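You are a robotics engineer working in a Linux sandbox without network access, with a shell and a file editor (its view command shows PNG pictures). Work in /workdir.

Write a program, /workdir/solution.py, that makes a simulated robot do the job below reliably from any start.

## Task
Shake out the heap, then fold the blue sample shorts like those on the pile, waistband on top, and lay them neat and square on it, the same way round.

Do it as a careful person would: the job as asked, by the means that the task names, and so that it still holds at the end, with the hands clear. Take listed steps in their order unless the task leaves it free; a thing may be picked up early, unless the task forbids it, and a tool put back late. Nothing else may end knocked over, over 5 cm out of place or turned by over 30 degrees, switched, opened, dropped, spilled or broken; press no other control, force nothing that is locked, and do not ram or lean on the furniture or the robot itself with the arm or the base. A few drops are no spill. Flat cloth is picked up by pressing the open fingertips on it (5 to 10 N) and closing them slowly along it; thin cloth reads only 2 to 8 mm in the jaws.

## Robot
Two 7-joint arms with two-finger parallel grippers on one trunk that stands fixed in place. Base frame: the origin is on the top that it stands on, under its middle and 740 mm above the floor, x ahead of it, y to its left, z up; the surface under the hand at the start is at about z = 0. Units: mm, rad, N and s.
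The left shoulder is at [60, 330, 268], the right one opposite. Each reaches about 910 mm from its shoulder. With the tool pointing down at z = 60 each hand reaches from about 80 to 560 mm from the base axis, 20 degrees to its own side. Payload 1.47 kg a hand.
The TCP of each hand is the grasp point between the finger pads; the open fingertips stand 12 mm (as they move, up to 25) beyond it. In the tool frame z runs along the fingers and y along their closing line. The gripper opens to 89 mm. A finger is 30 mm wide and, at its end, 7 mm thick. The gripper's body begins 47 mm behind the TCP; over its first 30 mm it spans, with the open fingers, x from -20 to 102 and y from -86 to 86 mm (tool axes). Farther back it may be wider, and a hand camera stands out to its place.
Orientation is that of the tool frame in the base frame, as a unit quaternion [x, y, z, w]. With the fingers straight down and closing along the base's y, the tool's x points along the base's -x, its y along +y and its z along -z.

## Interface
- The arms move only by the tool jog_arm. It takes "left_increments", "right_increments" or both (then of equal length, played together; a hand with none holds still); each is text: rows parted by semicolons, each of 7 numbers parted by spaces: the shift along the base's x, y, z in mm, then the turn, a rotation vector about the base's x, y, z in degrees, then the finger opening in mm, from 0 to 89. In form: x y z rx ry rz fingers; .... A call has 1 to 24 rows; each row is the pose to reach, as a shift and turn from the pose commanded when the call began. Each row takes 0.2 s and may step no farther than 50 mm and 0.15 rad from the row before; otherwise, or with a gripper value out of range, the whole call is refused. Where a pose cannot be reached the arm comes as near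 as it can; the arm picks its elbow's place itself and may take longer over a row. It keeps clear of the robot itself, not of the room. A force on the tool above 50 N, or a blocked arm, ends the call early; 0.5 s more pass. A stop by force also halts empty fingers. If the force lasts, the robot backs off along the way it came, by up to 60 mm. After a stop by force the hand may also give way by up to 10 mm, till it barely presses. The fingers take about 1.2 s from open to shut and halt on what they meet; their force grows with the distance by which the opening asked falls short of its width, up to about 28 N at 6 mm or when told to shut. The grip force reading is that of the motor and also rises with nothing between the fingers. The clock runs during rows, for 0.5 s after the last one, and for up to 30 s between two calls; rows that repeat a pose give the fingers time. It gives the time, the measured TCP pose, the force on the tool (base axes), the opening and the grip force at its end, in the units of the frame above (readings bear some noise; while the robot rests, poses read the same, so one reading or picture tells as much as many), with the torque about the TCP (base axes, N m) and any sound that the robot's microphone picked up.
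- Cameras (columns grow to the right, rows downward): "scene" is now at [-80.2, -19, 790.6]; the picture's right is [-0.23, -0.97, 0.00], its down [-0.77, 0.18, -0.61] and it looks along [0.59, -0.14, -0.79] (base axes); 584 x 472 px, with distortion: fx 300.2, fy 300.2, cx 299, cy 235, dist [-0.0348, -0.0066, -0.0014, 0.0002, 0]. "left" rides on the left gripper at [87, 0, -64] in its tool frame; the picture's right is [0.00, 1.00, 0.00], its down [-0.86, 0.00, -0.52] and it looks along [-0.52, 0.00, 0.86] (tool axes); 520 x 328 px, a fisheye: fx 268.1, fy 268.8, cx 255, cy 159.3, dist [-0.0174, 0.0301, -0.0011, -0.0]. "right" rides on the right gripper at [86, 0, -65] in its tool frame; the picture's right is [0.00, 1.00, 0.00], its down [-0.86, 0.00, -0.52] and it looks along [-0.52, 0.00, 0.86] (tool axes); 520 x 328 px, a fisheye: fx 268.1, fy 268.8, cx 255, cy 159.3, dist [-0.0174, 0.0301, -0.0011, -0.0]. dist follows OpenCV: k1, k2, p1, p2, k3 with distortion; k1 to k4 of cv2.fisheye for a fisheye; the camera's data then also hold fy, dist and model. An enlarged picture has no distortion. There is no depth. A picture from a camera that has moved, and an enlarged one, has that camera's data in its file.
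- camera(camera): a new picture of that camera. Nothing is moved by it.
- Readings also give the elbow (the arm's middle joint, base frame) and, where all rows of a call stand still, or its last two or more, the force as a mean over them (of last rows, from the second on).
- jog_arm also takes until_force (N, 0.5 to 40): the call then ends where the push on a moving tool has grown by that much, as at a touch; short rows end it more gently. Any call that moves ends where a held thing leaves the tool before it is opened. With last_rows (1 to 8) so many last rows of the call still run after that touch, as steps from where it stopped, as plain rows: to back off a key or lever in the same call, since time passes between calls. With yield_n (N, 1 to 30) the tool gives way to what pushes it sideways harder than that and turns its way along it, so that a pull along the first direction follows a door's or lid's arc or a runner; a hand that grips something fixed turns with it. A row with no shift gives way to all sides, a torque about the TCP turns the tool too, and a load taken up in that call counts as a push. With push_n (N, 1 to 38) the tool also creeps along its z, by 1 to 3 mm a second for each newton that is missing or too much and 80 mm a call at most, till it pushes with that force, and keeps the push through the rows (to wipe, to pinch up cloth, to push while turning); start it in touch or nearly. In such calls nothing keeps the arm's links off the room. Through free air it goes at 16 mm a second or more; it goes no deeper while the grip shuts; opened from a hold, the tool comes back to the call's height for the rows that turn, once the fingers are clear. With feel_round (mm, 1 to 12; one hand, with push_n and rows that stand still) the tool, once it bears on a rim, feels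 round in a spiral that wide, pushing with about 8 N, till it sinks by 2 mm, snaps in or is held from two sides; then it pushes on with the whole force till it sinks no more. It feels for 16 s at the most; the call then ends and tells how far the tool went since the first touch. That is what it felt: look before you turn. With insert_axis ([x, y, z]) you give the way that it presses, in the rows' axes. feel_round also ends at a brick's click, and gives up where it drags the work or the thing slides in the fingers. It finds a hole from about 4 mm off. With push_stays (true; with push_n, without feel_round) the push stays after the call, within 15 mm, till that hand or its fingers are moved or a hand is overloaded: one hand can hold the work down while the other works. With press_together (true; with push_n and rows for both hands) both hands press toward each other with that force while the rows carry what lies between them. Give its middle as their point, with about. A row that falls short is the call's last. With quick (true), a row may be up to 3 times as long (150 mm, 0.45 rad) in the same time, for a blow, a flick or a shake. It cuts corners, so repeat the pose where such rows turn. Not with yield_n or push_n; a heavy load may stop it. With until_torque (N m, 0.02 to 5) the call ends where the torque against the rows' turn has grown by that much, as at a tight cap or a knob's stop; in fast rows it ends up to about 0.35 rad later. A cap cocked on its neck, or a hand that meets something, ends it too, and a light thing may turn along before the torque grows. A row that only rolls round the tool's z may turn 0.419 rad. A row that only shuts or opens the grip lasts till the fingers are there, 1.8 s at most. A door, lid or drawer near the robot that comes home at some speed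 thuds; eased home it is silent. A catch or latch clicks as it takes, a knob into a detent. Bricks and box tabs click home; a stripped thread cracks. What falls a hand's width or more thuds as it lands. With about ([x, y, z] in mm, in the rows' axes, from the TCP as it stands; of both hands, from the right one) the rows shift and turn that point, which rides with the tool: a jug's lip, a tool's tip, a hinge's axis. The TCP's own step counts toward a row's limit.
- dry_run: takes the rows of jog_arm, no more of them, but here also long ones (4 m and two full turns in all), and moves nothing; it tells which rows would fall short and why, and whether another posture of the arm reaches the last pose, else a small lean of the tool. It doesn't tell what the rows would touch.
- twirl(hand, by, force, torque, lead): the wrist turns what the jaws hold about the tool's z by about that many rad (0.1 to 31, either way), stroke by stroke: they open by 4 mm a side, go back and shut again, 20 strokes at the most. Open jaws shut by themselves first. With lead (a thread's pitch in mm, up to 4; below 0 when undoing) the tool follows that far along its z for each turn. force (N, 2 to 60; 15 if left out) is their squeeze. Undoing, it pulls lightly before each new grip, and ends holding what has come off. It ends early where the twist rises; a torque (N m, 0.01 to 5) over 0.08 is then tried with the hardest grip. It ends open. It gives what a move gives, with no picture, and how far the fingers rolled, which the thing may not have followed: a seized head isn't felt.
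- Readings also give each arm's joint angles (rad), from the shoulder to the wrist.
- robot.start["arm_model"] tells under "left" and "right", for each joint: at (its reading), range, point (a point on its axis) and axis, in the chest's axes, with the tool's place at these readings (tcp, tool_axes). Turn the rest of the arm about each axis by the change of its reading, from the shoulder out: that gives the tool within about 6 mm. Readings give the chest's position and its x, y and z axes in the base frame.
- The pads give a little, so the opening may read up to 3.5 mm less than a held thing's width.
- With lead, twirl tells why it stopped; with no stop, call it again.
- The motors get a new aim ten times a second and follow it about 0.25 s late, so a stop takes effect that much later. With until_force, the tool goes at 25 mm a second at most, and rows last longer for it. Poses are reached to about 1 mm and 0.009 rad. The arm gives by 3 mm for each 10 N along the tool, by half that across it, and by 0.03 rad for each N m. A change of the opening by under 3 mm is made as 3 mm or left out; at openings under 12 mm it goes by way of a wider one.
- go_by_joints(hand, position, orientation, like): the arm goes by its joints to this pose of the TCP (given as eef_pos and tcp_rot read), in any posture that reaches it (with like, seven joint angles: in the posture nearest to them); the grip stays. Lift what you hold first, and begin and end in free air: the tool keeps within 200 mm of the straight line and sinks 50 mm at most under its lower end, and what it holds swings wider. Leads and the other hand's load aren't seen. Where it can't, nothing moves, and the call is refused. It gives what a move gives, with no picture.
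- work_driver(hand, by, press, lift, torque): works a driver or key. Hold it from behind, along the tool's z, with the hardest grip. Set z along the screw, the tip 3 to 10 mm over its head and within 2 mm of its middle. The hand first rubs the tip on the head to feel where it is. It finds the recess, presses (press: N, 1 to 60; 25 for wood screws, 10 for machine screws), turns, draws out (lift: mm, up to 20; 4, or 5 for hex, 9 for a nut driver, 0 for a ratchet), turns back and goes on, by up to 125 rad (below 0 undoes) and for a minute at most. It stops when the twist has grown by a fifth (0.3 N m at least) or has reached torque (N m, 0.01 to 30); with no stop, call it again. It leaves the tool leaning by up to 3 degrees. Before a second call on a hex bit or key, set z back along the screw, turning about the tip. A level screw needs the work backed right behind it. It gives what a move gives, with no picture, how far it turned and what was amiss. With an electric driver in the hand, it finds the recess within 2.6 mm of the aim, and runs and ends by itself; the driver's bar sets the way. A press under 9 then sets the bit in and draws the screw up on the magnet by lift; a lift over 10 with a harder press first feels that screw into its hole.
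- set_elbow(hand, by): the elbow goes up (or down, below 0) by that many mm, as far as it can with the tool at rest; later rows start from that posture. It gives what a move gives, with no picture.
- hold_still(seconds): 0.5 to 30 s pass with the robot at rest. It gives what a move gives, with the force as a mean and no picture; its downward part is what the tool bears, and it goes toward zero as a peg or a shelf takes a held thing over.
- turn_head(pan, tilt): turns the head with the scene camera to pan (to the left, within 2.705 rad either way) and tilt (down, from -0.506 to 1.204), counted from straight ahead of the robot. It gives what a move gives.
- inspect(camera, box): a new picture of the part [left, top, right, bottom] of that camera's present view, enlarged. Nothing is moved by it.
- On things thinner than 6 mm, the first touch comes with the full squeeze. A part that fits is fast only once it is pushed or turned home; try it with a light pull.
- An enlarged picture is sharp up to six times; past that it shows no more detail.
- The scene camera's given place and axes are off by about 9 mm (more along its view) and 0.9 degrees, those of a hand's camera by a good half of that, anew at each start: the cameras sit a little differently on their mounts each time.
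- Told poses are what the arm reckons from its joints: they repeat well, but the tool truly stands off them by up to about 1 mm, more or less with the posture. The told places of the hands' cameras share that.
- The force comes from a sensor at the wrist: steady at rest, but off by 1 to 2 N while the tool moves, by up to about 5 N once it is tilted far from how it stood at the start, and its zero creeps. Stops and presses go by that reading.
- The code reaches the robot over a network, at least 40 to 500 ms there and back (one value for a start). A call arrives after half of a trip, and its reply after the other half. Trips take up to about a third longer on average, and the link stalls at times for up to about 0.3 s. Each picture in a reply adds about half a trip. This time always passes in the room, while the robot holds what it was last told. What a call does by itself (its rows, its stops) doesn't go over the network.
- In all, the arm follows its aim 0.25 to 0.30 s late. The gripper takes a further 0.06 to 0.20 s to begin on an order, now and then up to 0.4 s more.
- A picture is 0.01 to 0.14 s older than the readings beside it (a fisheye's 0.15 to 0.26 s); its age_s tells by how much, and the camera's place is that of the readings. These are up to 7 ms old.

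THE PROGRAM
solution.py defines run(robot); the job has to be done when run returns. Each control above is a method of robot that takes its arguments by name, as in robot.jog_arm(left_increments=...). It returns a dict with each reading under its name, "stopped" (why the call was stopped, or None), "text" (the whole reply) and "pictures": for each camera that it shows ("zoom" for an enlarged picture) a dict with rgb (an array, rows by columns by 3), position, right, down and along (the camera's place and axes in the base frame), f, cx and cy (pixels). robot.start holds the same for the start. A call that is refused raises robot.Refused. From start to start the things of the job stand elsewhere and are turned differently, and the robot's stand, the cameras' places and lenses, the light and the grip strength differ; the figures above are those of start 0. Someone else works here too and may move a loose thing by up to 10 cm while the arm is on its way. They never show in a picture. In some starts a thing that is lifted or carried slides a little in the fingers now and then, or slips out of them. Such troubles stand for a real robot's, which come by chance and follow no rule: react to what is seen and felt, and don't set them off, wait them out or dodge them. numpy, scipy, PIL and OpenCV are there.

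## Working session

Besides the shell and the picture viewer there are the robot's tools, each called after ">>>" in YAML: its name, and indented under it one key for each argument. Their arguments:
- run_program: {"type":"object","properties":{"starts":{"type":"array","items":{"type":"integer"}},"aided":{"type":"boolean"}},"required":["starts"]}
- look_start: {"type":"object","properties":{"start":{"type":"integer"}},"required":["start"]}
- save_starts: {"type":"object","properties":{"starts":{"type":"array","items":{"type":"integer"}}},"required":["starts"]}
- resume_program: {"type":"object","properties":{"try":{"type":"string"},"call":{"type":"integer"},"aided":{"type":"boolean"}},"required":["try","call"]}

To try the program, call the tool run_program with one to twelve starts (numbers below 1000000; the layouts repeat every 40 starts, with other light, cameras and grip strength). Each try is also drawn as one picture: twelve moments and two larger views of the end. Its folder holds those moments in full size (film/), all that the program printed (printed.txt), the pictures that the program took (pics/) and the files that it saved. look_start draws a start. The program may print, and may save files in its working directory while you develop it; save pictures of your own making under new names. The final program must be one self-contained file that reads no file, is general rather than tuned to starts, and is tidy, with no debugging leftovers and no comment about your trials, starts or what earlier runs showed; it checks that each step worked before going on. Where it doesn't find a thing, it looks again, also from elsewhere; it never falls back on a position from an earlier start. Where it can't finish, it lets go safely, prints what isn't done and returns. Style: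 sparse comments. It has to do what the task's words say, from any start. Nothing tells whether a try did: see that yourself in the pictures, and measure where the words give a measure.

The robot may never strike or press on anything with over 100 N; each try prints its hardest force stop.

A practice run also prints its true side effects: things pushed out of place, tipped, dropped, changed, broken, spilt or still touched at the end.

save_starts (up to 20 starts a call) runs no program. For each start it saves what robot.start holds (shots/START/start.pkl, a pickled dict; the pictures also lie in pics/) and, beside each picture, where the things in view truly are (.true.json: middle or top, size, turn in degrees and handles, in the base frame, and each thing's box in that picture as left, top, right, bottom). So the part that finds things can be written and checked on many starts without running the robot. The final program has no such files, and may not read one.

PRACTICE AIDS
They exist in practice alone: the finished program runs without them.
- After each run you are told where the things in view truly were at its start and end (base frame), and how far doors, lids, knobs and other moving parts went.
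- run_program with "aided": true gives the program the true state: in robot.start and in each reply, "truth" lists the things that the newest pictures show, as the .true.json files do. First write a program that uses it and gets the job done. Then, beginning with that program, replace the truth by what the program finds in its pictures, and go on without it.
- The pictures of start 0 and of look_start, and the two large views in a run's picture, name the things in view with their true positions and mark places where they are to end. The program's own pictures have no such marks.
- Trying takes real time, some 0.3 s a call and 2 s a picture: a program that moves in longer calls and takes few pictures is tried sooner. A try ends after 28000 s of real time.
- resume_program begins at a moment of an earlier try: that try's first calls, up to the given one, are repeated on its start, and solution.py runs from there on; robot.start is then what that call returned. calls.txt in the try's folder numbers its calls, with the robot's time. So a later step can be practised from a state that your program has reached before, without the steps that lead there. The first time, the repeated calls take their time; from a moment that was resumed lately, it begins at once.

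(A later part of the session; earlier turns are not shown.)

```bash
cd /workdir; cat src/e_job.py
```

```text
# ---------------------------------------------------------------- the job

INSET = 16          # how far inside an edge the fingers close
FOLD = 218          # from the waistband to the crosswise fold
MAX_STEPS = 28
PACKET = np.array([259., 230.])
HEM_SPAN = 480
LONGEST = 535       # how far the shorts hang down from a corner
TRAIL = 260         # how far behind the hands the lowest part comes to lie
HIGH = 750          # height of the hand that the cloth hangs from
VIEWS = (130, -40)  # how far ahead of the hanging cloth the free hand looks at its tip
WAY_DOWN = ((100, 265, 40), (55, 170, 35), (-64, 78, 25), (-99, 72, 22))   # y on the pile, height, lean


def viewpoint(hand, top, z, view):
    """Where a hand has its camera level with height z beside what hangs from top."""
    return at(top, z + 60) + [VIEWS[view], SIDE[hand] * 185, 0]


class Job:
    """Each step looks at the lying shorts, does one thing and returns the next step with the frame it left them in."""

    def __init__(self, robot):
        self.robot, self.arms = robot, Arms(robot)
        self.pile = None
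        self.holds, self.missed = [], []

    def get_ready(self):
        arms = self.arms
        arms.unwind('left', (450, 300, 300))
        start, rotation = arms.position('right'), arms.rotation('right')
        clear = np.array([600., -400., 330.])
        arms.jog({'right': [(start + (clear - start) * t, rotation, OPEN) for t in (1 / 3, 2 / 3, 1, 1)]}, quick=True)
        arms.unwind('right', clear)
        self.eye = Eye(self.robot)
        for spots in (((560, 20, 190), (560, -330, 190)), ((430, 250, 170), (430, -150, 220)), PARKED.values()):
            arms.move({h: [(p, bearing(h, p), 0, OPEN)] for h, p in zip(HANDS, spots)}, step=120, hold=2)
            for hand in HANDS:
                self.eye.sight_fingers(arms.position(hand), arms.rotation(hand), arms.width(hand))
        self.eye.calibrate()
        log('fix', np.degrees(self.eye.fix[:3]) * 10, self.eye.fix[3:], len(self.eye.sightings))  # DEV

    def search(self, look, thing):
        """What a look finds; failing that, it looks again with the head turned."""
        found = look()
        for gaze in (*GAZES[1:], GAZES[0]):
            if found:
                break
            self.eye.turn(*gaze)
            found = look()
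        if not found:
            raise Stuck(f'{thing} could not be found')
        return found

    def survey(self):
        """Finds the table and the pile, or sees that the pile still lies where it did."""
        cam = self.eye.whole()
        blue, green, red = colours(cam, self.eye.tint)
        bare = largest(from_above(cam, green | blue, 0))
        table = self.arms.table = self.arms.table or Table(bare)
        pile = from_above(cam, red, 34) & (table.local(MAP_XY) > 0).all(-1)
        pile = cv2.morphologyEx(pile.astype(np.uint8), cv2.MORPH_OPEN, disc(4)) > 0
        if self.pile:
            moved = (pile & (self.room.pile < -18)) | (from_above(cam, green, 34) & (self.room.pile > 18))
            if moved.sum() * CELL ** 2 < 1200:
                return self.pile
            frames = [Frame(self.pile.point(x, y), self.pile.yaw + turn)
                      for x, y in np.mgrid[-120:121:15, -120:121:15].reshape(2, -1).T for turn in range(-32, 33, 8)]
        elif pile.any():
            frames = frames_over(largest(pile), FOLDED, range(0, 360, 4))
        else:
            return None
        frame, misfit = fit_outline(pile, FOLDED, frames, hidden=from_above(cam, blue, 34))
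        log('table', table.origin, table.yaw, table.wall, 'pile', frame.origin, frame.yaw, misfit)  # DEV
        if misfit > 8:
            return self.pile
        self.pile, self.room = frame, Room(self.arms, bare, frame)
        self.cam0 = cam; save_job(self)  # DEV
        return frame

    def lying(self):
        surface = np.dstack([MAP_XY, self.room.ground + 7])
        return self.search(lambda: self.eye.shape(surface, self.room.view), 'the shorts')

    def hanging(self):
        """Points of the hanging cloth: their depth under the hands and their offset to the left."""
        hands = self.arms.shut()
        top = np.mean([self.arms.position(h) for h in hands], 0)
        left = self.arms.middle().y if len(hands) == 2 else way(heading(top - self.eye.told['position']) + 90)
        grid = np.stack(np.mgrid[40:600:5, -280:281:5], -1)
        surface = top + grid @ np.array([-UP, left])
        cam = self.eye.close_up(surface[::8, ::8].reshape(-1, 3))
        points = grid[largest(sample(cam, colours(cam, self.eye.tint)[0], surface) > 0.5)]
        if len(points) < 300:
            raise Retry('the shorts do not hang in view')
        return points

    def pinch(self, spots):
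        """Pinches at {hand: (point, face)}, and remembers where the fingers came up empty."""
        try:
            self.arms.pinch({h: (self.room.on_ground(p), face, 44) for h, (p, face) in spots.items()})
        except Missed:
            self.missed += [p for h, (p, _) in spots.items() if not self.arms.holds(h)]
            raise
        self.missed = []

    def misses_near(self, points):
        return sum((np.linalg.norm(points - p, axis=1) < 70 for p in self.missed), np.zeros(len(points)))

    def pinch_spots(self, shape, bulk):
        """For each place on the outline: where to pinch it, and a surcharge. A thick heap seems larger than it is."""
        far = np.maximum(0, -(shape.inward * unit(shape.edge - self.eye.told['position'][:2])).sum(1))
        misses = self.misses_near(shape.edge)
        spots = shape.edge + (INSET + 6 * far + bulk * (8 + 22 * far) + 12 * misses)[:, None] * shape.inward
        spots, deeper = self.room.off_edges(spots, shape.inward)
        return spots, 25 * misses + 0.7 * deeper

    def shake_out(self, widest):
        """Lifts the cloth over the table with both hands, draws it taut, shakes it and eases it to that span."""
        arms = self.arms
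        needs = dict(under=[(0, 0)], holds=[level(45, widest + 60, 520), level(-45, widest + 60, 440)])
        _, place = self.room.arrange([(None, yaw, (yaw / 15) ** 2, needs) for yaw in range(-40, 41, 10)])
        arms.lift(160, step=80)
        arms.across(place, [level(0, min(arms.span(), widest), 520)], step=80, hold=1)
        arms.stretch(widest + 80)
        arms.shake(ease=max(0, arms.span() - widest))
        snap_hang(self)  # DEV

    def lay(self, ways, step, cast=False, **needs):
        """Takes the cloth that hangs from both hands along the best of the ways down, toward the robot, and lets go.

        Each way is a list of (x, z) with further needs. The frame returned has its x toward the trailing edge."""
        arms, options = self.arms, []
        for way_down, more in ways:
            stations = [level(x, min(arms.span(), 390 + x), z) for x, z in way_down]
            options += [(stations, yaw, (yaw / 20) ** 2, dict(needs, holds=stations, **more)) for yaw in range(-60, 61, 6)]
        (start, *way_down), place = self.room.arrange(options)
        log('lay', start['left'], place.origin, place.yaw)  # DEV
        arms.across(place, [{h: at(p, 470) for h, p in start.items()}, start], step=70, hold=4)
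        way_down = [self.room.raised(place, station) for station in way_down]
        if cast:
            arms.across(place, way_down[:-1], step=step)
            arms.cast(place, way_down[-1])
        else:
            arms.across(place, way_down, step=step)
            arms.let_go(HANDS)
        return place

    def take_up(self, shape, wish, bulk=0.2):
        """Lifts the cloth by one point; returns the hand that holds it."""
        spots, cost = self.pinch_spots(shape, bulk)
        cost = np.array([cost + wish + self.room.lone_cost(hand, spots) for hand in HANDS])
        which, i = np.unravel_index(np.argmin(cost), cost.shape)
        hand = HANDS[which]
        log('take one %.2f' % shape.share)  # DEV
        snap_shape(shape, 'lie', [spots[i]])  # DEV
        self.pinch({hand: (spots[i], easy_face(hand, spots[i], heading(shape.inward[i])))})
        self.arms.lift(220, step=80)
        return hand

    def hang_place(self):
        """A place well inside the table over which both arms can pass the cloth between them."""
        places = np.stack(np.mgrid[330:560:10., -220:60:10., :1], -1).reshape(-1, 3)
        inside = lookup(self.room.top, places)
        cost = 3 * np.maximum(0, 150 - inside) + 0.5 * np.maximum(0, 205 - inside)
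        for hand, side in SIDES:
            poses = [((0, 0, HIGH), 0), ((0, 130, 620), 0), ((0, 240, 520), 0), ((-45, 240, 440), 0)]
            poses += [((x, 185, z), from_side(hand, None)[2]) for x in VIEWS for z in (260, 520)]
            cost += sum(self.arms.strain(hand, places + np.multiply(p, (1, side, 1)), lean) ** 2 for p, lean in poses) / 200
        log('hang place', places[np.argmin(cost)], cost.min())  # DEV
        return places[np.argmin(cost)]

    def hand_over(self, holder, top, length):
        """Raises one hand while the other sinks beneath it and lets go, so that the cloth hardly swings."""
        arms, free = self.arms, OTHER[holder]
        release = top + max(165, length - 75) * np.array([0, SIDE[free] * 0.24, -0.97])
        arms.carry({holder: [(top, 90 * SIDE[holder], 0, 0)], free: [from_side(free, release, 0)]}, step=60)
        arms.fingers({free: [50]})
        aside = from_side(free, release + [30, SIDE[free] * 110, 30], 50)
        route = [aside]
        # Cloth that clings to a finger is felt before it is torn from the other hand, and is drawn off lengthwise.
        for _ in range(3):
            arms.carry({free: route})
            arms.carry({free: [from_side(free, viewpoint(free, top, top[2] - LONGEST, 0), 50)]}, until_force=6)
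            log('SNAG' if arms.last['stopped'] else 'clear')  # DEV
            if not arms.last['stopped']:
                return
            route = [aside, (top + [0, SIDE[free] * 180, -70], None, 95 * way(-90 * SIDE[free]), 50), aside]
        raise Retry('the cloth clings to a finger')

    def lowest_tip(self, holder, length):
        """Where the hanging cloth ends, as the free hand's camera sees it from two places level with it."""
        arms, free = self.arms, OTHER[holder]
        top = arms.position(holder)
        z, rays = top[2] - length, []
        for _ in range(8):
            z = np.clip(z, HIGH - 590, HIGH - 200)
            arms.carry({free: [from_side(free, viewpoint(free, top, z, len(rays)))]}, hold=1)
            eye, sight = self.eye.sight_tip(free, top)
            if sight is not None and abs(sight[2] - eye[2]) < 25:
                rays.append((eye, unit(sight - eye)))
            z = z + 110 if sight is None else sight[2]
            if len(rays) == 2:
                tip, rays = meeting_point(rays), []
                save_views(self, holder, tip)  # DEV
                if gap(tip, top) < 140:
                    return tip
        save_views(self, holder, None)  # DEV
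        raise Retry('the tip of the hanging shorts cannot be seen')

    def catch_tip(self, holder, length):
        """Takes the lowest tip of the hanging cloth with the free hand, from below; returns how far down it was."""
        arms, free = self.arms, OTHER[holder]
        for rise in (24, 31, 38):
            tip = self.lowest_tip(holder, length)
            route = [from_side(free, tip + [0, SIDE[free] * y, z]) for y, z in ((110, -25), (-10, -28), (-10, rise))]
            arms.carry({free: route}, step=42, hold=1)
            hand_photo(self, free, 'at')  # DEV
            caught = arms.grip({free: [0]})
            log('CATCH', rise, 'w', arms.width(free), 'g', arms.last[free + '_grip_force'])  # DEV
            length = np.linalg.norm(arms.position(holder) - arms.position(free))
            if caught:
                return length
            arms.carry({free: route[::-1]})
        raise Retry('the hanging tip could not be caught')

    def shake_open(self, holder):
        """Passes the cloth from hand to hand by its lowest tip, till it hangs from both outer hem corners.

        Hung by any corner, a hem corner is lowest."""
        arms, place, free = self.arms, self.hang_place(), OTHER[holder]
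        arms.carry({holder: [(at(place, HIGH), 90 * SIDE[holder], 0, 0)]}, step=70)
        arms.shake(sway=0)
        arms.carry({free: [from_side(free, place + [VIEWS[0], SIDE[free] * 260, 380])]}, step=100)
        expected = 400
        for _ in range(6):
            snap_hang(self)  # DEV
            length = self.catch_tip(holder, expected)
            span = min(0.88 * length, HEM_SPAN)
            arms.carry({h: [(place + [0, side * span / 2, 520], 90 * side, 0, 0)] for h, side in SIDES}, step=60)
            arms.shake()
            snap_hang(self)  # DEV
            points = self.hanging()
            bottom = [points[np.abs(points[:, 1] - y) < 8, 0].max(initial=0) for y in np.linspace(-0.23, 0.23, 5) * span]
            log('BOTTOM', round(length), bottom)  # DEV
            if length > 450 and min(bottom) > 255:
                return points
            if min(bottom) == 0:
                raise Retry('the shorts do not hang between the hands')
            if arms.last['clock'] > _LIMIT[0]: raise Stuck('time')  # DEV
            holder, expected = OTHER[holder], LONGEST
            self.hand_over(holder, at(place, HIGH), length)
        raise Retry('the shorts do not open')

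    def lay_by_hems(self, points):
        """Lays the shorts that hang from their hems so that the waistband lies free."""
        length = min(points[:, 0].max(), 350)
        # Drawn in over the table's edge, the lowest part cannot tuck under.
        ways = [([(x, 420), (x, length - 115), (70, length - 115), (0, LOW)],
                 dict(beyond=[(x - 60, y) for y in (-130, 0, 130)])) for x in range(380, 570, 60)]
        cloth = points[::len(points) // 60] * [(TRAIL + 20) / points[:, 0].max(), 1]
        self.holds.append('hems')
        return self.lay(ways, 42, cloth=cloth, pairs=[[(TRAIL, 125), (TRAIL, -125)]])

    def waist_hold(self, shape, expected):
        """Where left and right pinch the ends of the waistband and to which side the legs lie, or None."""
        ends = shape.waistband(expected)
        repeats = len(list(takewhile('waist'.__eq__, self.holds[::-1])))
        if ends is None or shape.share < (0.42, 0.7, 0.85, np.inf)[repeats] or self.misses_near(ends).max() > 1:
            return None
        along = unit(ends[1] - ends[0])
        down, inward = along @ [[0, 1], [-1, 0]], np.array([along, -along])
        spots = ends + 18 * inward + 24 * down + 10 * self.misses_near(ends)[:, None] * (inward + down)
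        spots, _ = self.room.off_edges(spots, inward)
        cost, side = min((self.room.pair_cost(*spots[::side]), side) for side in (1, -1))
        log('waist cost', round(cost), round(gap(*ends)), round(gap(*spots)))  # DEV
        return (spots[::side], side) if cost < 200 and gap(*ends) > 252 and gap(*spots) > 175 else None

    def spread(self, shape, spots, side):
        """Takes both ends of the waistband and draws the shorts out flat, the legs away from the robot."""
        log('take waist %.2f' % shape.share, round(gap(*spots)), 'side', side)  # DEV
        snap_shape(shape, 'lie', spots)  # DEV
        hold = {h: at(p, 0) for h, p in zip(HANDS, spots)}
        faces = line_faces([hold, {h: np.array(p) for h, p in level(400, 260, 0).items()}])
        self.pinch({h: (p, faces[h]) for h, p in zip(HANDS, spots)})
        self.holds.append('waist')
        self.shake_out(300)
        # Shorts that were turned over are let go on the move, or the waistband would curl.
        end = [(85, 105), (35, 80)] if side < 0 else [(70, 105), (0, LOW)]
        ways = [([(x, 420), (x, 290), (290, 290), *end], dict(beyond=[(x - 60, y) for y in (-150, 0, 150)]))
                for x in range(430, 560, 40)]
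        return self.halve, self.lay(ways, 30, side < 0, cloth=scatter(WHOLE) - [25, 0], pairs=[[(-10, 0), (320, 0)]],
                                    bare=[(320, y) for y in (-70, 0, 70)])

    def open_out(self, shape, frame):
        """Spreads the shorts by their waistband if it lies free; otherwise shakes them open first."""
        if frame is None:
            frame, self.holds = Frame((0, 0), 0), ['nothing']
        x, y = frame.local(shape.edge).T
        last = self.holds[-1]
        expected = (last == 'hems') & (x > x.max() - 120) | (last == 'waist') & (x < x.min() + 100)
        hold = self.waist_hold(shape, expected)
        if hold:
            return self.spread(shape, *hold)
        wish = 250 * np.maximum(0, shape.fill - 0.29) + 40 * maximum_filter1d(shape.band, 31, mode='wrap')
        if last != 'nothing':
            wish += (x if last == 'hems' else -x) / 3 - np.abs(y) / 2
        holder = self.take_up(shape, wish, np.clip((0.55 - shape.share) / 0.25, 0.2, 1))
        return self.open_out, self.lay_by_hems(self.shake_open(holder))

    def close_legs(self, frame, hems):
        """Slides the inner hem corner of one leg up to that of the other; returns their joint."""
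        corners = frame.local(hems)
        mover = np.argmax(np.linalg.norm(corners - [corners[:, 0].max(), 0], axis=1))
        side = (1, -1)[mover]
        x, y = corners[1 - mover]
        joint = y if abs(y) < 35 else 0
        spot = frame.world(corners[mover] + [-25, side * 25])
        hand = min(HANDS, key=lambda h: self.room.pinch_cost(h, spot[:2]))
        shift = frame.point(max(x, corners[mover, 0]), joint + side * 8) - at(hems[mover], 0)
        self.arms.slide(hand, self.room.on_ground(spot), easy_face(hand, spot, frame.yaw), shift)
        return frame.point(x, joint + side * 4)

    def waist_frame(self, shape, frame):
        """The frame of the open shorts, by the corners of their waistband."""
        left, right = (shape.corner(frame.point(-15, y), 70) for y in (145, -145))
        log('band', round(gap(left, right)))  # DEV
        if gap(left, right) < 266:
            raise Retry('the waistband does not lie straight')
        return Frame((left + right) / 2, heading(left - right) - 90)

    def halve(self, shape, frame):
        """Lifts the open shorts by their middle line, so that the halves hang together, and lays them down."""
        snap_shape(shape, 'open', lines=[frame.world(WHOLE)])  # DEV
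        frame, joint = self.waist_frame(shape, frame), None
        if shape.share < 0.85:
            raise Retry('the shorts do not lie flat')
        for slides in range(4):
            frame = shape.stitches.centre_seam(frame) or frame
            frame = Frame(frame.point(shape.crossing(frame, 0), 0), frame.yaw)
            hems = shape.inner_hems(frame, joint)
            x, y = frame.local(hems).T
            snap_shape(shape, 'legs', hems, lines=[frame.world(WHOLE)])  # DEV
            log('hems', x, y)  # DEV
            if x.min() < 335 or x.max() < 352 or np.abs(y).max() > 130:
                raise Retry('the legs do not lie flat')
            if 'halve' in _STOP: return None, None  # DEV
            if gap(*hems) < 26:
                break
            if slides == 3:
                raise Retry('the legs do not stay together')
            joint = self.close_legs(frame, hems)
            shape = self.lying()
        top = frame.local(shape.waist)
        top = top[(np.abs(top) < [45, 30]).all(1), 0]
        waist = frame.point(20 + max(0, np.median(top) if len(top) > 9 else 0), 0)
        back = Frame(frame.point(400, y.mean()), frame.yaw + 180)
        hem = min(x.min(), *(400 - shape.crossing(back, side) for side in (-28, 28)))
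        log('hem', round(hem))  # DEV
        return self.stack, self.hang_halves(waist, frame.point(hem - 26, y.mean()))

    def hang_halves(self, waist, legs):
        arms, hold = self.arms, Frame((20, 10), 8)

        def stations(hands, span):
            return [{h: hold.point(x, y, z) for h, x in zip(hands, (0, span))}
                    for y, z in ((280, 260), (45, LOW + 5), (0, LOW))]

        options = []
        for hands, side in ((HANDS, -1), (HANDS[::-1], 1)):
            pinch = self.room.pair_cost(*(waist[:2], legs[:2])[::-side])
            needs = dict(cloth=scatter(HALF), grips=[(FOLD, 195), (FOLD, 22)], holds=stations(hands, 335))
            options += [(hands, yaw, pinch + (wrap(yaw + 90 - self.pile.yaw) / 20) ** 2, needs)
                        for yaw in range(0, side * 121, side * 10)]
        hands, frame = self.room.arrange(options)
        spots = {h: self.room.on_ground(p) for h, p in zip(hands, (waist, legs))}
        faces = line_faces([spots] + [{h: frame.point(*s[h]) for h in HANDS} for s in stations(hands, 335)])
        arms.pinch({h: (spots[h], faces[h], opening) for h, opening in zip(hands, (58, 65))})
        log('widths waist %.1f legs %.1f' % tuple(arms.width(h) for h in hands))  # DEV
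        arms.lift(200)
        start = stations(hands, arms.span())[0]
        arms.across(frame, [{h: at(p, 380) for h, p in start.items()}])
        arms.stretch(380)
        arms.shake()
        start, *way_down = stations(hands, arms.span())
        arms.across(frame, [start], hold=5)
        arms.across(frame, [self.room.raised(frame, s) for s in way_down], step=25)
        arms.let_go(HANDS)
        return frame

    def half_frame(self, shape, frame):
        """The frame of the halved shorts, with its x along their folded edge."""
        frame, misfit = fit_outline(shape.mask, HALF, frames_over(shape.mask, HALF, frame.yaw + np.arange(-30, 31, 5)))
        astray = -lookup(depth_map(polygon_mask(frame.world(HALF))), shape.edge).min()
        log('half misfit %.1f astray %d' % (misfit, astray))  # DEV
        snap_half(self, frame, shape=shape)  # DEV
        if misfit > 10 or astray > 42:
            raise Retry('the halves do not lie on each other')
        xs = np.arange(25, 201, 25)
        slope, offset = np.polyfit(xs, [shape.crossing(Frame(frame.origin, frame.yaw + 90), -x) for x in xs], 1)
        frame = Frame(frame.point(0, offset), frame.yaw + np.degrees(slope))
        return Frame(frame.point(np.median([shape.crossing(frame, y) for y in range(20, 121, 20)]), 0), frame.yaw)

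    def stack(self, shape, frame):
        """Lifts the halved shorts by the crosswise fold and draws them onto the pile, waistband on top."""
        arms, pile = self.arms, self.pile
        frame = self.half_frame(shape, frame)
        x, y = frame.local(shape.cells).T
        outer, widest = np.percentile(y[np.abs(x - FOLD) < 15], 99.5), np.percentile(y, 99.9)
        # A slightly slanted fold swings legs that lie too narrow outward.
        slant = np.clip((270 - widest) / 5, 0, 10)
        log('half width %d widest %d slant %.1f' % (outer, widest, slant))  # DEV
        if outer < 200 or widest < 215:
            raise Retry('the halves lie too narrow')
        spots = {'left': self.room.on_ground(frame.point(FOLD + slant, max(outer - 25, 188))),
                 'right': self.room.on_ground(frame.point(FOLD - slant, 22))}
        span = gap(*spots.values())

        def station(y, z):
            return {'left': (span - 99, y - 0.6 * slant, z), 'right': (-99, y + 0.6 * slant, z)}

        stations = [station(y, z) for y, z, _ in WAY_DOWN]
        leans = [lean * pile.y for *_, lean in WAY_DOWN]
        faces = line_faces([spots] + [{h: pile.point(*s[h]) for h in HANDS} for s in stations])
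        arms.pinch({h: (spots[h], faces[h], 58) for h in HANDS})
        arms.lift(320, step=40)
        pile = self.survey()
        arms.across(pile, [station(-60, 340)], step=40, hold=3)
        arms.across(pile, [station(WAY_DOWN[0][0], 310), stations[0]], leans[:1] * 2, step=30, hold=5)
        arms.across(pile, stations[1:], leans[1:], step=20)
        arms.let_go(HANDS)
        snap_packet(self, self.packet(), 'raw')  # DEV
        for xs, y in (((-95, -45, 0), 85), ((-90, -10, 70), -82)):
            self.pat([pile.point(x, y, PILE_TOP) for x in xs])
        return self.inspect, pile

    def pat(self, spots):
        """Presses the folded shorts flat at these spots."""
        arms = self.arms
        hand = min(HANDS, key=lambda h: self.room.pinch_cost(h, spots[1][:2]))
        with suppress(Missed):
            arms.come_down({hand: (spots[0] + 25 * UP, easy_face(hand, spots[1], self.pile.yaw), 0)})
            for spot in spots:
                above = [(p, None, None, 0) for p in (at(arms.position(hand), PILE_TOP + 60), spot + 60 * UP, spot + 30 * UP)]
                if arms.move({hand: above}):
                    arms.fingers({hand: [0] * 5}, push_n=PRESS)
        arms.move({hand: [(arms.position(hand) + 60 * UP, None, None, 0)]})
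        arms.park([hand])

    def packet(self):
        surface = np.dstack([MAP_XY, np.full(MAP_XY.shape[:2], PILE_TOP + 15)])
        return self.eye.shape(surface, self.room.pile > -90, thickness=18)

    def inspect(self, *_):
        """Accepts the folded shorts if they have the pile's outline, size and place."""
        # Swung inward, the left shoulder hides less of the pile.
        self.arms.move({'left': [((450, 230, 420), -15, 0, OPEN)]}, step=120, hold=1)
        shape = self.packet()
        self.arms.park(['left'])
        if shape is None:
            raise Retry('the shorts do not lie on the pile')
        snap_packet(self, shape)  # DEV
        xy = self.pile.local(shape.cells)
        proud = np.array([-xy.min(0), xy.max(0)]) - PACKET / 2
        frame, misfit = fit_outline(shape.mask, FOLDED, [self.pile])
        astray = -lookup(depth_map(polygon_mask(frame.world(FOLDED))), shape.edge).min()
        log('packet', proud.ravel(), 'misfit %.1f astray %d turn %.1f' % (misfit, astray, frame.yaw - self.pile.yaw))  # DEV
        if proud.max() > 13 or proud.min() < -22 or proud.sum(0).min() < -23 or abs(frame.yaw - self.pile.yaw) > 6:
            raise Retry('the folded shorts are not square with the pile')
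        if misfit > 8 or astray > 15:
            raise Retry('the fold is not neat')
        return None, None

    def put_down(self):
        """Gets whatever still hangs from a hand safely onto the table, and clears the hands."""
        arms = self.arms
        for _ in range(3):
            holding = [h for h in HANDS if arms.holds(h)]
            if all(arms.position(h)[2] < 130 and lookup(self.room.top, arms.position(h)) > 0 for h in holding):
                break
            hand = max(holding, key=lambda h: arms.position(h)[2])
            with suppress(Retry, self.robot.Refused):
                arms.let_go([OTHER[hand]])
                arms.lift(max(400, arms.position(hand)[2]))
                needs = dict(under=[(0, 0)], bare=[(-60, 0), (60, 0), (0, -60), (0, 60)], holds=[{hand: (0, 0, 100)}])
                _, place = self.room.arrange([(None, 0, 0, needs)], near=(420, -150))
                arms.carry({hand: [(place.point(0, 0, z), bearing(hand, place.origin), 0, 0) for z in (600, 110)]})
        with suppress(self.robot.Refused):
            arms.let_go(HANDS)

    def work(self):
        self.get_ready()
        step, frame, misses = self.open_out, None, 0
        for _ in range(MAX_STEPS):
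            self.search(self.survey, 'the pile')
            log('STEP', step.__name__, 'after call', _CALLS[0], 't', self.arms.last['clock'])  # DEV
            if self.arms.last['clock'] > _LIMIT[0] and step == self.open_out: raise Stuck('time')  # DEV
            try:
                step, frame = step(self.lying(), frame)
                misses = 0
            except (Retry, self.robot.Refused) as trouble:
                print(f'Trying again: {trouble}.')
                log('RETRY', trouble)  # DEV
                misses += 1
                lies_open = step == self.halve and not self.arms.shut()
                self.put_down()
                if not isinstance(trouble, Missed) or misses > 2:
                    step, frame = self.open_out, frame if lies_open else None
            if step is None:
                return
        raise Stuck('the shorts did not come to lie neatly')


def run(robot):
    robot = Counted(robot)  # DEV
    job = Job(robot)
    try:
        job.work()
    except Exception as trouble:
        import traceback; log(traceback.format_exc())  # DEV
        job.put_down()
        print(f'Not done: the shorts are not folded on the pile, as {trouble}.')
    else:
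        print('The shorts lie folded on the pile.')
```

```bash
cd /workdir; cat src/dev.py; cat tmp/x6.py; cat tmp/cr.py; cat tmp/st.py; cat tmp/sum.sh
```

```text
import time as _time
np.set_printoptions(precision=0, suppress=True, linewidth=250)
_T0 = _time.time()
_N = [0]
_TRUTH = [None]
def log(*a):
    with open('log.txt', 'a') as f: print(*a, file=f)
def log_truth(r):
    for t in r.get('truth', []):
        if 'blue' in t['name']:
            _TRUTH[0] = t
            log('   truth', 'open', t.get('lies_open'), 'top', t.get('top_z'), 'corners', np.array(t['own_corners']).astype(int).tolist(), 'neck', t.get('neck'))
def log_jog(a, goals):
    r = a.last
    for h, (p, q, w) in goals.items():
        f, l = a.stance(h)
        log(h[0], 't%.1f' % r['clock'], p, 'err', a.position(h) - p, 'face', round(f), l[:2], 'F', a.force(h), 'w', a.width(h), 'g', r[h + '_grip_force'],
            'q', ' '.join('%.1f' % v for v in r[h + '_joint angles']), 'el%d' % (a.table.local(r[h + '_elbow'])[1] - a.table.wall) if a.table else '', '%ds' % (_time.time() - _T0))
    ex = [l for l in r['text'].split('\n') if not l.startswith(('left_', 'right_', 'chest', 'head', 'clock', 'left joints', 'right joints', 'stops so', 'hardest', 'truth'))]
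    if ex: log('   ', str(ex)[:300])
def held(arms):
    t = arms.last.get('truth') or []
    t = [x for x in t if 'blue' in x['name']] or [_TRUTH[0]]
    if not t[0]: return '??'
    c = np.array(t[0]['own_corners']); out = ''
    for h in HANDS:
        d = np.linalg.norm(c - arms.position(h), axis=1)
        out += 'HHWW'[np.argmin(d)] if d.min() < 60 else '-'
    return out
def to_map(shape, p):
    S = shape.surface[::2, ::2]; d = np.linalg.norm(project(shape.cam, S) - project(shape.cam, np.array(p, float)), axis=-1)
    return MAP_XY[::2, ::2].reshape(-1, 2)[np.argmin(d)]
def snap_shape(shape, name, marks=(), arms=None, lines=()):
    hang = np.ptp(shape.surface[..., 2]) > 200
    S = cv2.resize(shape.surface.astype(np.float32), None, fx=2, fy=2)
    im = sample(shape.cam, shape.cam['rgb'], S)[..., ::-1]
    im = np.clip(im * 150 / max(60, np.percentile(im[im > 0], 80)), 0, 255).astype(np.uint8).copy()
    px = lambda p: (int(p[1] - MAP_LOW[1]), int(p[0] - MAP_LOW[0]))
    for p, b in zip(shape.edge, shape.band): cv2.circle(im, px(p), 2 if b else 0, (0, 255, 0) if b else (255, 255, 255), -1)
    for p in shape.waist: cv2.circle(im, px(p), 1, (0, 160, 0), -1)
    for p in marks: cv2.circle(im, px(p), 7, (0, 255, 255), 2)
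    for l in lines: cv2.polylines(im, [np.array([px(p) for p in l])], True, (255, 255, 0), 1)
    t = _TRUTH[0]; text = name + ' area %.2f' % (shape.share)
    if t:
        for i, p in enumerate(t['own_corners']): cv2.circle(im, px(to_map(shape, p)), 5, (0, 0, 255) if i < 2 else (255, 0, 255), -1)
        text += ' x ' + ' '.join('%d' % ((np.array(p) - shape.surface[0, 0]) @ unit(np.cross(shape.surface[0, 0] - shape.surface[9, 0], shape.surface[0, 0] - shape.surface[0, 9]))) for p in t['own_corners']) if hang else ' open %.2f top %d' % (t['lies_open'], t['top_z'])
    im = (im[60:860, 300:1100][:, ::-1] if hang else im[200:1000, 200:1000][::-1, ::-1]).copy()
    cv2.putText(im, text, (5, 75), 0, 1.2, (0, 255, 255), 3)
    if arms: cv2.putText(im, 'span %d %s w %.1f %.1f' % (arms.span(), held(arms), arms.width('left'), arms.width('right')), (5, 120), 0, 1.2, (0, 255, 255), 3)
    _N[0] += 1
    cv2.imwrite('v%02d_%s.jpg' % (_N[0], name), im)
    import pickle
    enc = lambda c: {**c, 'rgb': cv2.imencode('.png', c['rgb'])[1]}
    pickle.dump({'cam': enc(shape.cam), 'tiles': [enc(c) for c in shape.tiles], 'truth': t, 'surface': shape.surface[::4, ::4].astype(np.float32), 'mask': np.packbits(shape.mask)}, open('v%02d_%s.pkl' % (_N[0], name), 'wb'))

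def save_job(job):
    import pickle
    pickle.dump({'fix': job.eye.fix, 'tint': job.eye.tint, 'told': job.eye.told, 'cam': job.cam0}, open('job.pkl', 'wb'))
def restore(robot, folder, fix=None):
    import pickle, json, glob, os
    job = Job(robot); job.arms.last = robot.hold_still(seconds=0.5); eye = job.eye = Eye.__new__(Eye); eye.robot = robot
    folder = '/workdir/runs/' + folder
    if fix is None:
        d = pickle.load(open(folder + '/job.pkl', 'rb')); eye.fix, eye.tint, eye.told, cam = d['fix'], d['tint'], d['told'], d['cam']
    else:
        def load(p):
            c = {k: (np.array(v) if isinstance(v, list) else v) for k, v in json.load(open(p[:-4] + '.json')).items()}; c['rgb'] = cv2.imread(p)[:, :, ::-1]; return c
        fs = sorted(glob.glob(folder + '/pics/*scene.png')); eye.told = load(fs[1]); eye.tint = table_colour(eye.told)
        eye.fix = np.array([*np.radians(np.array(fix[:3]) / 10), *fix[3:]]); cam = remounted(load(fs[2]), eye.fix)
    eye.whole = lambda: cam; job.survey(); del eye.whole
    job.arms.opening = {h: 0 if job.arms.width(h) < 15 else job.arms.width(h) for h in HANDS}
    return job
def photo(job, name, points=None, margin=40):
    cam = job.eye.close_up(np.array(points), margin) if points is not None else job.eye.whole()
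    _N[0] += 1
    cv2.imwrite('v%02d_%s.jpg' % (_N[0], name), cam['rgb'][..., ::-1])
_CALLS = [0]; _LIMIT = [330]; _STOP = []; _V = [0]
class Counted:
    def __init__(self, robot): self._r = robot
    def __getattr__(self, name):
        v = getattr(self._r, name)
        if name in ('start', 'Refused'): return v
        def call(**k):
            _CALLS[0] += 1
            return v(**k)
        return call


def snap_packet(job, shape, name='end'):
    if shape is None: return
    pile = job.pile; g = np.stack(np.mgrid[-190:190:0.6, -190:190:0.6], -1)[::-1, ::-1].transpose(1, 0, 2)
    S = pile.world(g, 53); im = sample(shape.cam, shape.cam['rgb'], S)[::-1, :, ::-1]
    im = np.clip(im * 170 / np.percentile(im, 85), 0, 255).astype(np.uint8).copy()
    px = lambda q: (int((190 - q[0]) / 0.6), int((190 + q[1]) / 0.6))
    cv2.polylines(im, [np.array([px(q) for q in FOLDED])], True, (255, 255, 0), 1)
    for q in pile.local(shape.edge): cv2.circle(im, px(q), 0, (255, 255, 255), -1)
    for q in pile.local(shape.waist)[::3]: cv2.circle(im, px(q), 1, (0, 200, 0), -1)
    xy = pile.local(shape.cells); t = _TRUTH[0]; text = 'box %s %s' % (xy.min(0), xy.max(0))
    log('end', text)
    if t:
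        for q in pile.local(t['corners']): cv2.circle(im, px(q), 4, (0, 255, 255), -1)
        for i, q in enumerate(pile.local(t['own_corners'])): cv2.circle(im, px(q), 4, (0, 0, 255) if i < 2 else (255, 0, 255), -1)
        text += ' top %d' % t['top_z']
        f = lambda k: np.round(np.column_stack([pile.local(t[k]), np.array(t[k])[:, 2]])).astype(int).tolist()
        log('end true corners', f('corners'), 'own', f('own_corners'), 'neck', pile.local(t['neck']), 'top', t['top_z'], 'open', t['lies_open'])
    cv2.putText(im, text, (5, 50), 0, 0.8, (0, 255, 255), 2)
    _N[0] += 1
    cv2.imwrite('v%02d_%s.jpg' % (_N[0], name), im)
    import pickle
    enc = lambda c: {**c, 'rgb': cv2.imencode('.png', c['rgb'])[1]}
    pickle.dump({'cam': enc(shape.cam), 'tiles': [enc(c) for c in shape.tiles], 'truth': t, 'surface': shape.surface[::4, ::4].astype(np.float32), 'mask': np.packbits(shape.mask), 'pile': (pile.origin, pile.yaw)}, open('v%02d_%s.pkl' % (_N[0], name), 'wb'))
def hand_photo(job, hand, name):
    r = job.robot.camera(camera=hand); _N[0] += 1
    cv2.imwrite('v%02d_%s.jpg' % (_N[0], name), r['pictures'][hand]['rgb'][..., ::-1])
def snap_half(job, frame, name='half', shape=None):
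    shape = shape or job.lying()
    frame, misfit = fit_outline(shape.mask, HALF, frames_over(shape.mask, HALF, frame.yaw + np.arange(-30, 31, 5)))
    g = np.stack(np.mgrid[-50:450:0.9, -60:320:0.9], -1)
    im = sample(shape.cam, shape.cam['rgb'], frame.world(g, 10))[::-1, ::-1, ::-1]
    im = np.clip(im * 170 / np.percentile(im, 85), 0, 255).astype(np.uint8).copy()
    px = lambda q: (int((320 - q[1]) / 0.9), int((450 - q[0]) / 0.9))
    cv2.polylines(im, [np.array([px(q) for q in HALF])], True, (255, 255, 0), 1)
    t = _TRUTH[0]; text = 'fit %.1f' % misfit
    if t:
        for i, q in enumerate(frame.local(t['own_corners'])): cv2.circle(im, px(q), 4, (0, 0, 255) if i < 2 else (255, 0, 255), -1)
        text += ' top %d' % t['top_z']
        log('half', text, np.round(np.column_stack([frame.local(t['own_corners']), np.array(t['own_corners'])[:, 2]])).astype(int).tolist())
    cv2.putText(im, text, (5, 45), 0, 0.8, (0, 255, 255), 2)
    _N[0] += 1
    cv2.imwrite('v%02d_%s.jpg' % (_N[0], name), im)
    import pickle
    enc = lambda c: {**c, 'rgb': cv2.imencode('.png', c['rgb'])[1]}
    pickle.dump({'cam': enc(shape.cam), 'tiles': [enc(c) for c in shape.tiles], 'truth': t, 'surface': shape.surface[::4, ::4].astype(np.float32), 'mask': np.packbits(shape.mask), 'frame': (frame.origin, frame.yaw)}, open('v%02d_%s.pkl' % (_N[0], name), 'wb'))
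    return shape, frame

def snap_hang(job):
    arms = job.arms; hands = arms.shut()
    if len(hands) == 2: place = arms.middle()
    else:
        p = arms.position(hands[0]); place = Frame(p, heading(p - job.eye.told['position']))
    depth, y = np.mgrid[-80:620:1., 350:-350:-1.][..., None]
    surface = place.origin + y * place.y + (arms.position(hands[0])[2] - depth) * UP
    cam = job.eye.close_up(surface[::20, ::20].reshape(-1, 3))
    im = sample(cam, cam['rgb'], surface)[..., ::-1]
    im = np.pad(np.clip(im * 150 / max(60, np.percentile(im[im > 0], 60)), 0, 255).astype(np.uint8), ((40, 60), (50, 50), (0, 0)))
    t = _TRUTH[0]; text = held(arms) + (' %d' % arms.span() if len(hands) == 2 else '')
    if t:
        d = arms.position(hands[0])[2] - np.array(t['own_corners'])[:, 2]; text += ' ' + ' '.join('%d' % v for v in d)
    log('HANG', text)
    cv2.putText(im, text, (55, 85), 0, 1.2, (0, 255, 255), 3)
    _N[0] += 1
    cv2.imwrite('v%02d_hang.jpg' % _N[0], im)

_VIEWS = []
def save_views(job, holder, tip):
    import pickle
    enc = lambda c: {**c, 'rgb': cv2.imencode('.jpg', c['rgb'], [1, 96])[1]}
    _N[0] += 1; top = job.arms.position(holder); views = _VIEWS[:]; _VIEWS.clear()
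    pickle.dump({'views': [(enc(c), t) for c, t, s in views], 'sights': [s for c, t, s in views], 'top': top, 'holder': holder, 'tip': tip, 'tint': job.eye.tint, 'hand_tints': job.eye.hand_tints}, open('v%02d_tip.pkl' % _N[0], 'wb'))
    if tip is None or not _TRUTH[0]: return log('TIP', tip)
    cs = [np.array(t['own_corners']) for _, t, s in views if t][-8:]
    if not cs: return
    c = np.mean(cs, 0); k = np.argmin(c[:, 2])
    log('TIP', holder, 'views', len(views), 'L', round(top[2] - tip[2]), 'est-true', 'HHWW'[k], tip - c[k], 'off', (c[k] - top)[:2], 'second', 'HHWW'[np.argsort(c[:, 2])[1]], c[np.argsort(c[:, 2])[1]] - c[k], 'swing', np.ptp(np.array(cs)[:, k], axis=0))
_LIMIT[0] = 420
exec(open('/workdir/tmp/st.py').read().split("if __name__")[0])
from concurrent.futures import ProcessPoolExecutor
def one(f):
    d=pickle.load(open(f,'rb')); pile=Frame(*d['pile']); sh=get(f)
    frame,mis=fit_outline(sh.mask,FOLDED,[pile])
    g=np.stack(np.mgrid[-100:0:1.,-80:80:1.],-1)
    grey=np.log(sh.cam['rgb'].sum(-1,dtype=np.float32)+10)
    im=sample(sh.cam,grey,frame.world(g,PILE_TOP+15))
    im=cv2.GaussianBlur(im,(0,0),2)
    gx,gy=np.gradient(im); G=np.hypot(gx,gy)
    w=frame.local(sh.waist); band=((np.abs(w[:,1]-105)<22)&(w[:,0]<30)).sum() if len(w) else 0
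    return '%s crease p99 %.3f max %.3f band %d other %d top %s'%(f[14:],np.percentile(G,99),G.max(),band,len(w)-band,sh.truth and sh.truth['top_z'])
def two(f):
    d=pickle.load(open(f,'rb')); frame=Frame(*d['frame']); mask=np.unpackbits(d['mask'])[:560*650].reshape(560,650)>0
    dm=depth_map(mask); e=outline(mask)
    return '%s W %.0f  M %.0f H %.0f astray %.0f true W %s'%(f[14:],*(-lookup(dm,frame.world([(0,150),(0,0),(375,255)]))),-lookup(depth_map(polygon_mask(frame.world(HALF))),e).min(),d['truth'] and frame.local(d['truth']['own_corners'][2:]).round().tolist())
if __name__=='__main__':
    fs=lambda k:[f for b in ('036','037','041','044') for f in sorted(glob.glob(f'/workdir/runs/{b}*/v*_{k}.pkl'))]
    with ProcessPoolExecutor(8) as ex:
        for r in ex.map(one,fs('end')): print(r)
        for r in ex.map(two,fs('half')): print(r)
exec(open('/workdir/tmp/off.py').read())
dec=lambda c:{**c,'rgb':cv2.imdecode(c['rgb'],1)}
def get(f):
    d=pickle.load(open(f,'rb')); mask=np.unpackbits(d['mask'])[:560*650].reshape(560,650)>0
    S=d['surface']; ij=np.indices((560,650))/4
    surface=np.dstack([map_coordinates(S[...,k],ij,order=1,mode='nearest') for k in range(3)])
    sh=Shape(mask,surface,[dec(t) for t in d['tiles']]); sh.cam=dec(d['cam']); sh.truth=d['truth']
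    return sh
if __name__=='__main__':
    for f in sorted(glob.glob('/workdir/runs/'+sys.argv[1])):
        sh=get(f); e=sh.waistband(); tr=sh.truth
        W=np.array([to_map(sh,p) for p in tr['own_corners'][2:]])
        onout=np.linalg.norm(sh.edge[:,None]-W,axis=-1).min(0)
        print(f[14:],'%.2f'%sh.share,'W gap %d'%gap(*W),'off outline',onout,'|', e and ('len %d'%gap(*sh.edge[e]), np.linalg.norm(sh.edge[e][:,None]-W,axis=-1).min(1)))
#!/bin/bash
# one-line story of each try of a batch
cd /workdir
for d in $(ls -d runs/$1_start* | sort -t t -k3 -n); do echo "== $d"; grep -E "^(STEP|RETRY|take|HANG|lay |variant|BLOCKED|widths|hem|band|half |end box|packet|CATCH|BOTTOM|SNAG)" $d/log.txt | sed -E 's/np.int64//g; s/[()]//g; s/STEP open_out after call ([0-9]+) t ([0-9]+)\.[0-9]/o\2/; s/STEP ([a-z]+) after call ([0-9]+) t ([0-9]+)\.[0-9]/\U\1\E@\2 t\3/; s/take share //; s/^lay .*/lay/; s/^(HANG ..).*/\1/; s/HANG //; s/CATCH ([0-9]+) w ([0-9.]+) g.*/c\2/; s/BOTTOM/B/; s/, / /g; s/ \[0 0\]//; s/ +/ /g; s/\.\]/]/g; s/\. / /g; s/\[ /[/g' | tr '\n' ';' | sed 's/;/; /g'; echo; done
```

```bash
cd /workdir; cat tmp/off.py; time python3 tmp/cr.py
```

```text
import sys,glob,json,os,pickle
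src=''.join(open('/workdir/src/'+f).read() for f in ('a_geom.py','dev.py','b_vision.py','c_motion.py','d_room.py','e_job.py'))
exec(src)
def log(*a): print(*a)
def load(p):
    c={k:(np.array(v) if isinstance(v,list) else v) for k,v in json.load(open(p[:-4]+'.json')).items()}; c['rgb']=cv2.imread(p)[:,:,::-1]; return c
def loadv(p):
    c=pickle.load(open(p,'rb')); c['rgb']=cv2.imdecode(c['rgb'],1); return c
def calib(s,use=(0,1,3,4,5)):
    fs=sorted(glob.glob(f'/workdir/runs/012_start{s}/pics/*zoom.png')); lg=json.load(open(f'/workdir/runs/012_start{s}/log.json')); S=[]
    for i,(f,(h,p,q,w)) in enumerate(zip(fs,lg)):
        if i not in use: continue
        c=load(f); p=np.array(p); R=Rot.from_quat(q); o=finger_offset(c,p,R,w)
        if o is not None: S.append((c,p+R.apply([0,0,6]),project(c,p+R.apply([0,0,6]))+o))
    return mount_error(S)
def fake(s):
    class R: start=None
    j=Job(R); sc=remounted(load(sorted(glob.glob(f'/workdir/runs/012_start{s}/pics/*scene.png'))[-1]),calib(s))
    class E:
        tint=table_colour(sc)
        whole=staticmethod(lambda:sc)
    j.eye=E; j.survey(); j.sc=sc; return j
036_start120/v24_end.pkl crease p99 0.018 max 0.024 band 109 other 51 top 74.0
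036_start123/v16_end.pkl crease p99 0.024 max 0.033 band 165 other 63 top 74.0
036_start124/v16_end.pkl crease p99 0.022 max 0.037 band 88 other 5 top 73.0
036_start125/v16_end.pkl crease p99 0.084 max 0.192 band 125 other 17 top 78.0
036_start126/v29_end.pkl crease p99 0.033 max 0.070 band 74 other 43 top 72.0
036_start128/v18_end.pkl crease p99 0.022 max 0.028 band 127 other 87 top 70.0
036_start129/v16_end.pkl crease p99 0.040 max 0.061 band 116 other 31 top 67.0
036_start130/v18_end.pkl crease p99 0.026 max 0.033 band 244 other 27 top 71.0
037_start132/v24_end.pkl crease p99 0.032 max 0.050 band 119 other 150 top 72.0
037_start135/v28_end.pkl crease p99 0.019 max 0.032 band 174 other 0 top 74.0
037_start136/v32_end.pkl crease p99 0.023 max 0.030 band 157 other 42 top 72.0
037_start137/v20_end.pkl crease p99 0.021 max 0.028 band 222 other 39 top 71.0
037_start138/v24_end.pkl crease p99 0.026 max 0.211 band 53 other 153 top 75.0
037_start139/v20_end.pkl crease p99 0.020 max 0.031 band 114 other 13 top 71.0
037_start140/v16_end.pkl crease p99 0.095 max 0.275 band 7 other 92 top 68.0
037_start141/v24_end.pkl crease p99 0.039 max 0.148 band 14 other 135 top 70.0
037_start142/v32_end.pkl crease p99 0.023 max 0.034 band 135 other 8 top 75.0
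037_start143/v24_end.pkl crease p99 0.276 max 0.484 band 53 other 18 top 80.0
041_start144/v17_end.pkl crease p99 0.039 max 0.061 band 80 other 55 top 68.0
041_start144/v34_end.pkl crease p99 0.031 max 0.054 band 117 other 3 top 67.0
041_start145/v17_end.pkl crease p99 0.022 max 0.034 band 162 other 6 top 67.0
041_start146/v26_end.pkl crease p99 0.032 max 0.040 band 109 other 8 top 70.0
041_start147/v17_end.pkl crease p99 0.025 max 0.041 band 211 other 33 top 69.0
041_start148/v17_end.pkl crease p99 0.030 max 0.041 band 188 other 23 top 73.0
041_start150/v18_end.pkl crease p99 0.024 max 0.036 band 85 other 80 top 74.0
041_start151/v17_end.pkl crease p99 0.033 max 0.068 band 151 other 30 top 70.0
041_start152/v23_end.pkl crease p99 0.071 max 0.100 band 76 other 11 top 68.0
041_start153/v29_end.pkl crease p99 0.023 max 0.036 band 106 other 1 top 65.0
041_start155/v20_end.pkl crease p99 0.022 max 0.030 band 198 other 41 top 66.0
044_start156/v17_end.pkl crease p99 0.025 max 0.034 band 149 other 3 top 67.0
044_start157/v21_end.pkl crease p99 0.040 max 0.091 band 168 other 12 top 63.0
044_start158/v28_end.pkl crease p99 0.025 max 0.032 band 70 other 18 top 71.0
044_start159/v19_end.pkl crease p99 0.018 max 0.029 band 206 other 1 top 70.0
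044_start160/v17_end.pkl crease p99 0.021 max 0.029 band 143 other 24 top 72.0
044_start162/v21_end.pkl crease p99 0.030 max 0.067 band 90 other 22 top 67.0
044_start163/v39_end.pkl crease p99 0.025 max 0.029 band 145 other 66 top 64.0
044_start172/v17_end.pkl crease p99 0.019 max 0.034 band 160 other 37 top 66.0
044_start173/v31_end.pkl crease p99 0.021 max 0.031 band 174 other 13 top 69.0
044_start174/v21_end.pkl crease p99 0.106 max 0.199 band 13 other 71 top 84.0
044_start186/v17_end.pkl crease p99 0.025 max 0.043 band 192 other 16 top 69.0
044_start189/v17_end.pkl crease p99 0.018 max 0.030 band 221 other 39 top 70.0
036_start120/v23_half.pkl W 7  M 6 H 20 astray 30 true W [[6.0, 138.0], [10.0, 144.0]]
036_start121/v15_half.pkl W 11  M 17 H 79 astray 102 true W [[66.0, 161.0], [-4.0, 130.0]]
036_start123/v15_half.pkl W 22  M 2 H 16 astray 19 true W [[14.0, 135.0], [40.0, 120.0]]
036_start124/v15_half.pkl W 11  M 3 H 13 astray 23 true W [[2.0, 132.0], [20.0, 141.0]]
036_start125/v15_half.pkl W 14  M 9 H 19 astray 31 true W [[5.0, 124.0], [5.0, 137.0]]
036_start126/v28_half.pkl W 6  M 3 H 14 astray 33 true W [[4.0, 143.0], [11.0, 125.0]]
036_start127/v19_half.pkl W 17  M 7 H 28 astray 104 true W [[11.0, 117.0], [-33.0, 104.0]]
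036_start128/v17_half.pkl W 17  M 2 H 10 astray 15 true W [[6.0, 147.0], [3.0, 131.0]]
036_start129/v15_half.pkl W 6  M 8 H 10 astray 24 true W [[6.0, 107.0], [8.0, 139.0]]
036_start130/v17_half.pkl W 11  M 8 H 16 astray 15 true W [[-2.0, 129.0], [12.0, 151.0]]
036_start131/v15_half.pkl W 12  M 2 H 11 astray 31 true W [[14.0, 141.0], [26.0, 139.0]]
037_start132/v23_half.pkl W 9  M -1 H 6 astray 19 true W [[10.0, 134.0], [13.0, 139.0]]
037_start135/v27_half.pkl W 10  M 1 H 16 astray 19 true W [[18.0, 147.0], [8.0, 147.0]]
037_start136/v31_half.pkl W 12  M 1 H 11 astray 25 true W [[5.0, 134.0], [13.0, 145.0]]
037_start137/v19_half.pkl W 12  M 1 H 13 astray 28 true W [[9.0, 139.0], [5.0, 142.0]]
037_start138/v23_half.pkl W 9  M 1 H 9 astray 27 true W [[11.0, 141.0], [11.0, 137.0]]
037_start139/v19_half.pkl W 12  M 2 H 10 astray 24 true W [[8.0, 146.0], [4.0, 136.0]]
037_start140/v15_half.pkl W 11  M 1 H 6 astray 25 true W [[19.0, 150.0], [3.0, 137.0]]
037_start141/v23_half.pkl W 14  M -0 H 9 astray 22 true W [[16.0, 147.0], [9.0, 138.0]]
037_start142/v31_half.pkl W 14  M 2 H 13 astray 22 true W [[8.0, 143.0], [16.0, 145.0]]
037_start143/v23_half.pkl W 9  M 1 H 6 astray 24 true W [[8.0, 144.0], [24.0, 122.0]]
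041_start144/v15_half.pkl W 9  M -1 H 17 astray 23 true W [[6.0, 139.0], [6.0, 131.0]]
041_start144/v32_half.pkl W 12  M 2 H 7 astray 19 true W [[7.0, 140.0], [9.0, 138.0]]
041_start145/v15_half.pkl W 8  M 2 H 16 astray 20 true W [[3.0, 142.0], [2.0, 132.0]]
041_start146/v24_half.pkl W 17  M 2 H 14 astray 23 true W [[8.0, 136.0], [16.0, 131.0]]
041_start147/v15_half.pkl W 5  M 5 H 7 astray 29 true W [[3.0, 139.0], [5.0, 149.0]]
041_start148/v15_half.pkl W 7  M 11 H 8 astray 24 true W [[-5.0, 125.0], [5.0, 145.0]]
041_start150/v16_half.pkl W 9  M -5 H 15 astray 23 true W [[14.0, 143.0], [11.0, 127.0]]
041_start151/v15_half.pkl W 10  M -1 H 9 astray 19 true W [[12.0, 135.0], [5.0, 117.0]]
041_start152/v21_half.pkl W 20  M 3 H 12 astray 24 true W [[8.0, 136.0], [18.0, 144.0]]
041_start153/v16_half.pkl W 24  M 5 H 13 astray 54 true W [[16.0, 141.0], [48.0, 78.0]]
041_start153/v27_half.pkl W 9  M 1 H 9 astray 19 true W [[23.0, 141.0], [12.0, 133.0]]
041_start154/v15_half.pkl W 14  M 4 H 9 astray 46 true W [[6.0, 132.0], [11.0, 134.0]]
041_start155/v18_half.pkl W 9  M 4 H 14 astray 28 true W [[-0.0, 131.0], [11.0, 142.0]]
044_start156/v15_half.pkl W 8  M 1 H 12 astray 23 true W [[5.0, 144.0], [13.0, 146.0]]
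044_start157/v19_half.pkl W 16  M 6 H 13 astray 25 true W [[2.0, 125.0], [15.0, 145.0]]
044_start158/v26_half.pkl W 9  M -1 H 9 astray 18 true W [[7.0, 139.0], [19.0, 134.0]]
044_start159/v17_half.pkl W 7  M -3 H 14 astray 27 true W [[3.0, 140.0], [5.0, 136.0]]
044_start160/v15_half.pkl W 6  M 6 H 12 astray 15 true W [[-2.0, 139.0], [16.0, 139.0]]
044_start162/v19_half.pkl W 15  M 8 H 5 astray 23 true W [[3.0, 129.0], [12.0, 156.0]]
044_start163/v15_half.pkl W 12  M -1 H 14 astray 61 true W [[9.0, 127.0], [11.0, 142.0]]
044_start163/v37_half.pkl W 9  M 5 H 4 astray 29 true W [[5.0, 135.0], [17.0, 157.0]]
044_start172/v15_half.pkl W 11  M 9 H 11 astray 14 true W [[-3.0, 126.0], [3.0, 141.0]]
044_start173/v29_half.pkl W 11  M 2 H 15 astray 19 true W [[3.0, 128.0], [26.0, 144.0]]
044_start174/v19_half.pkl W 33  M 9 H 12 astray 40 true W [[48.0, 131.0], [54.0, 140.0]]
044_start186/v15_half.pkl W 10  M -1 H 11 astray 29 true W [[3.0, 136.0], [14.0, 150.0]]
044_start189/v15_half.pkl W 8  M 8 H 6 astray 19 true W [[7.0, 136.0], [0.0, 140.0]]
real	0m6.971s
user	0m12.817s
sys	0m0.629s
```

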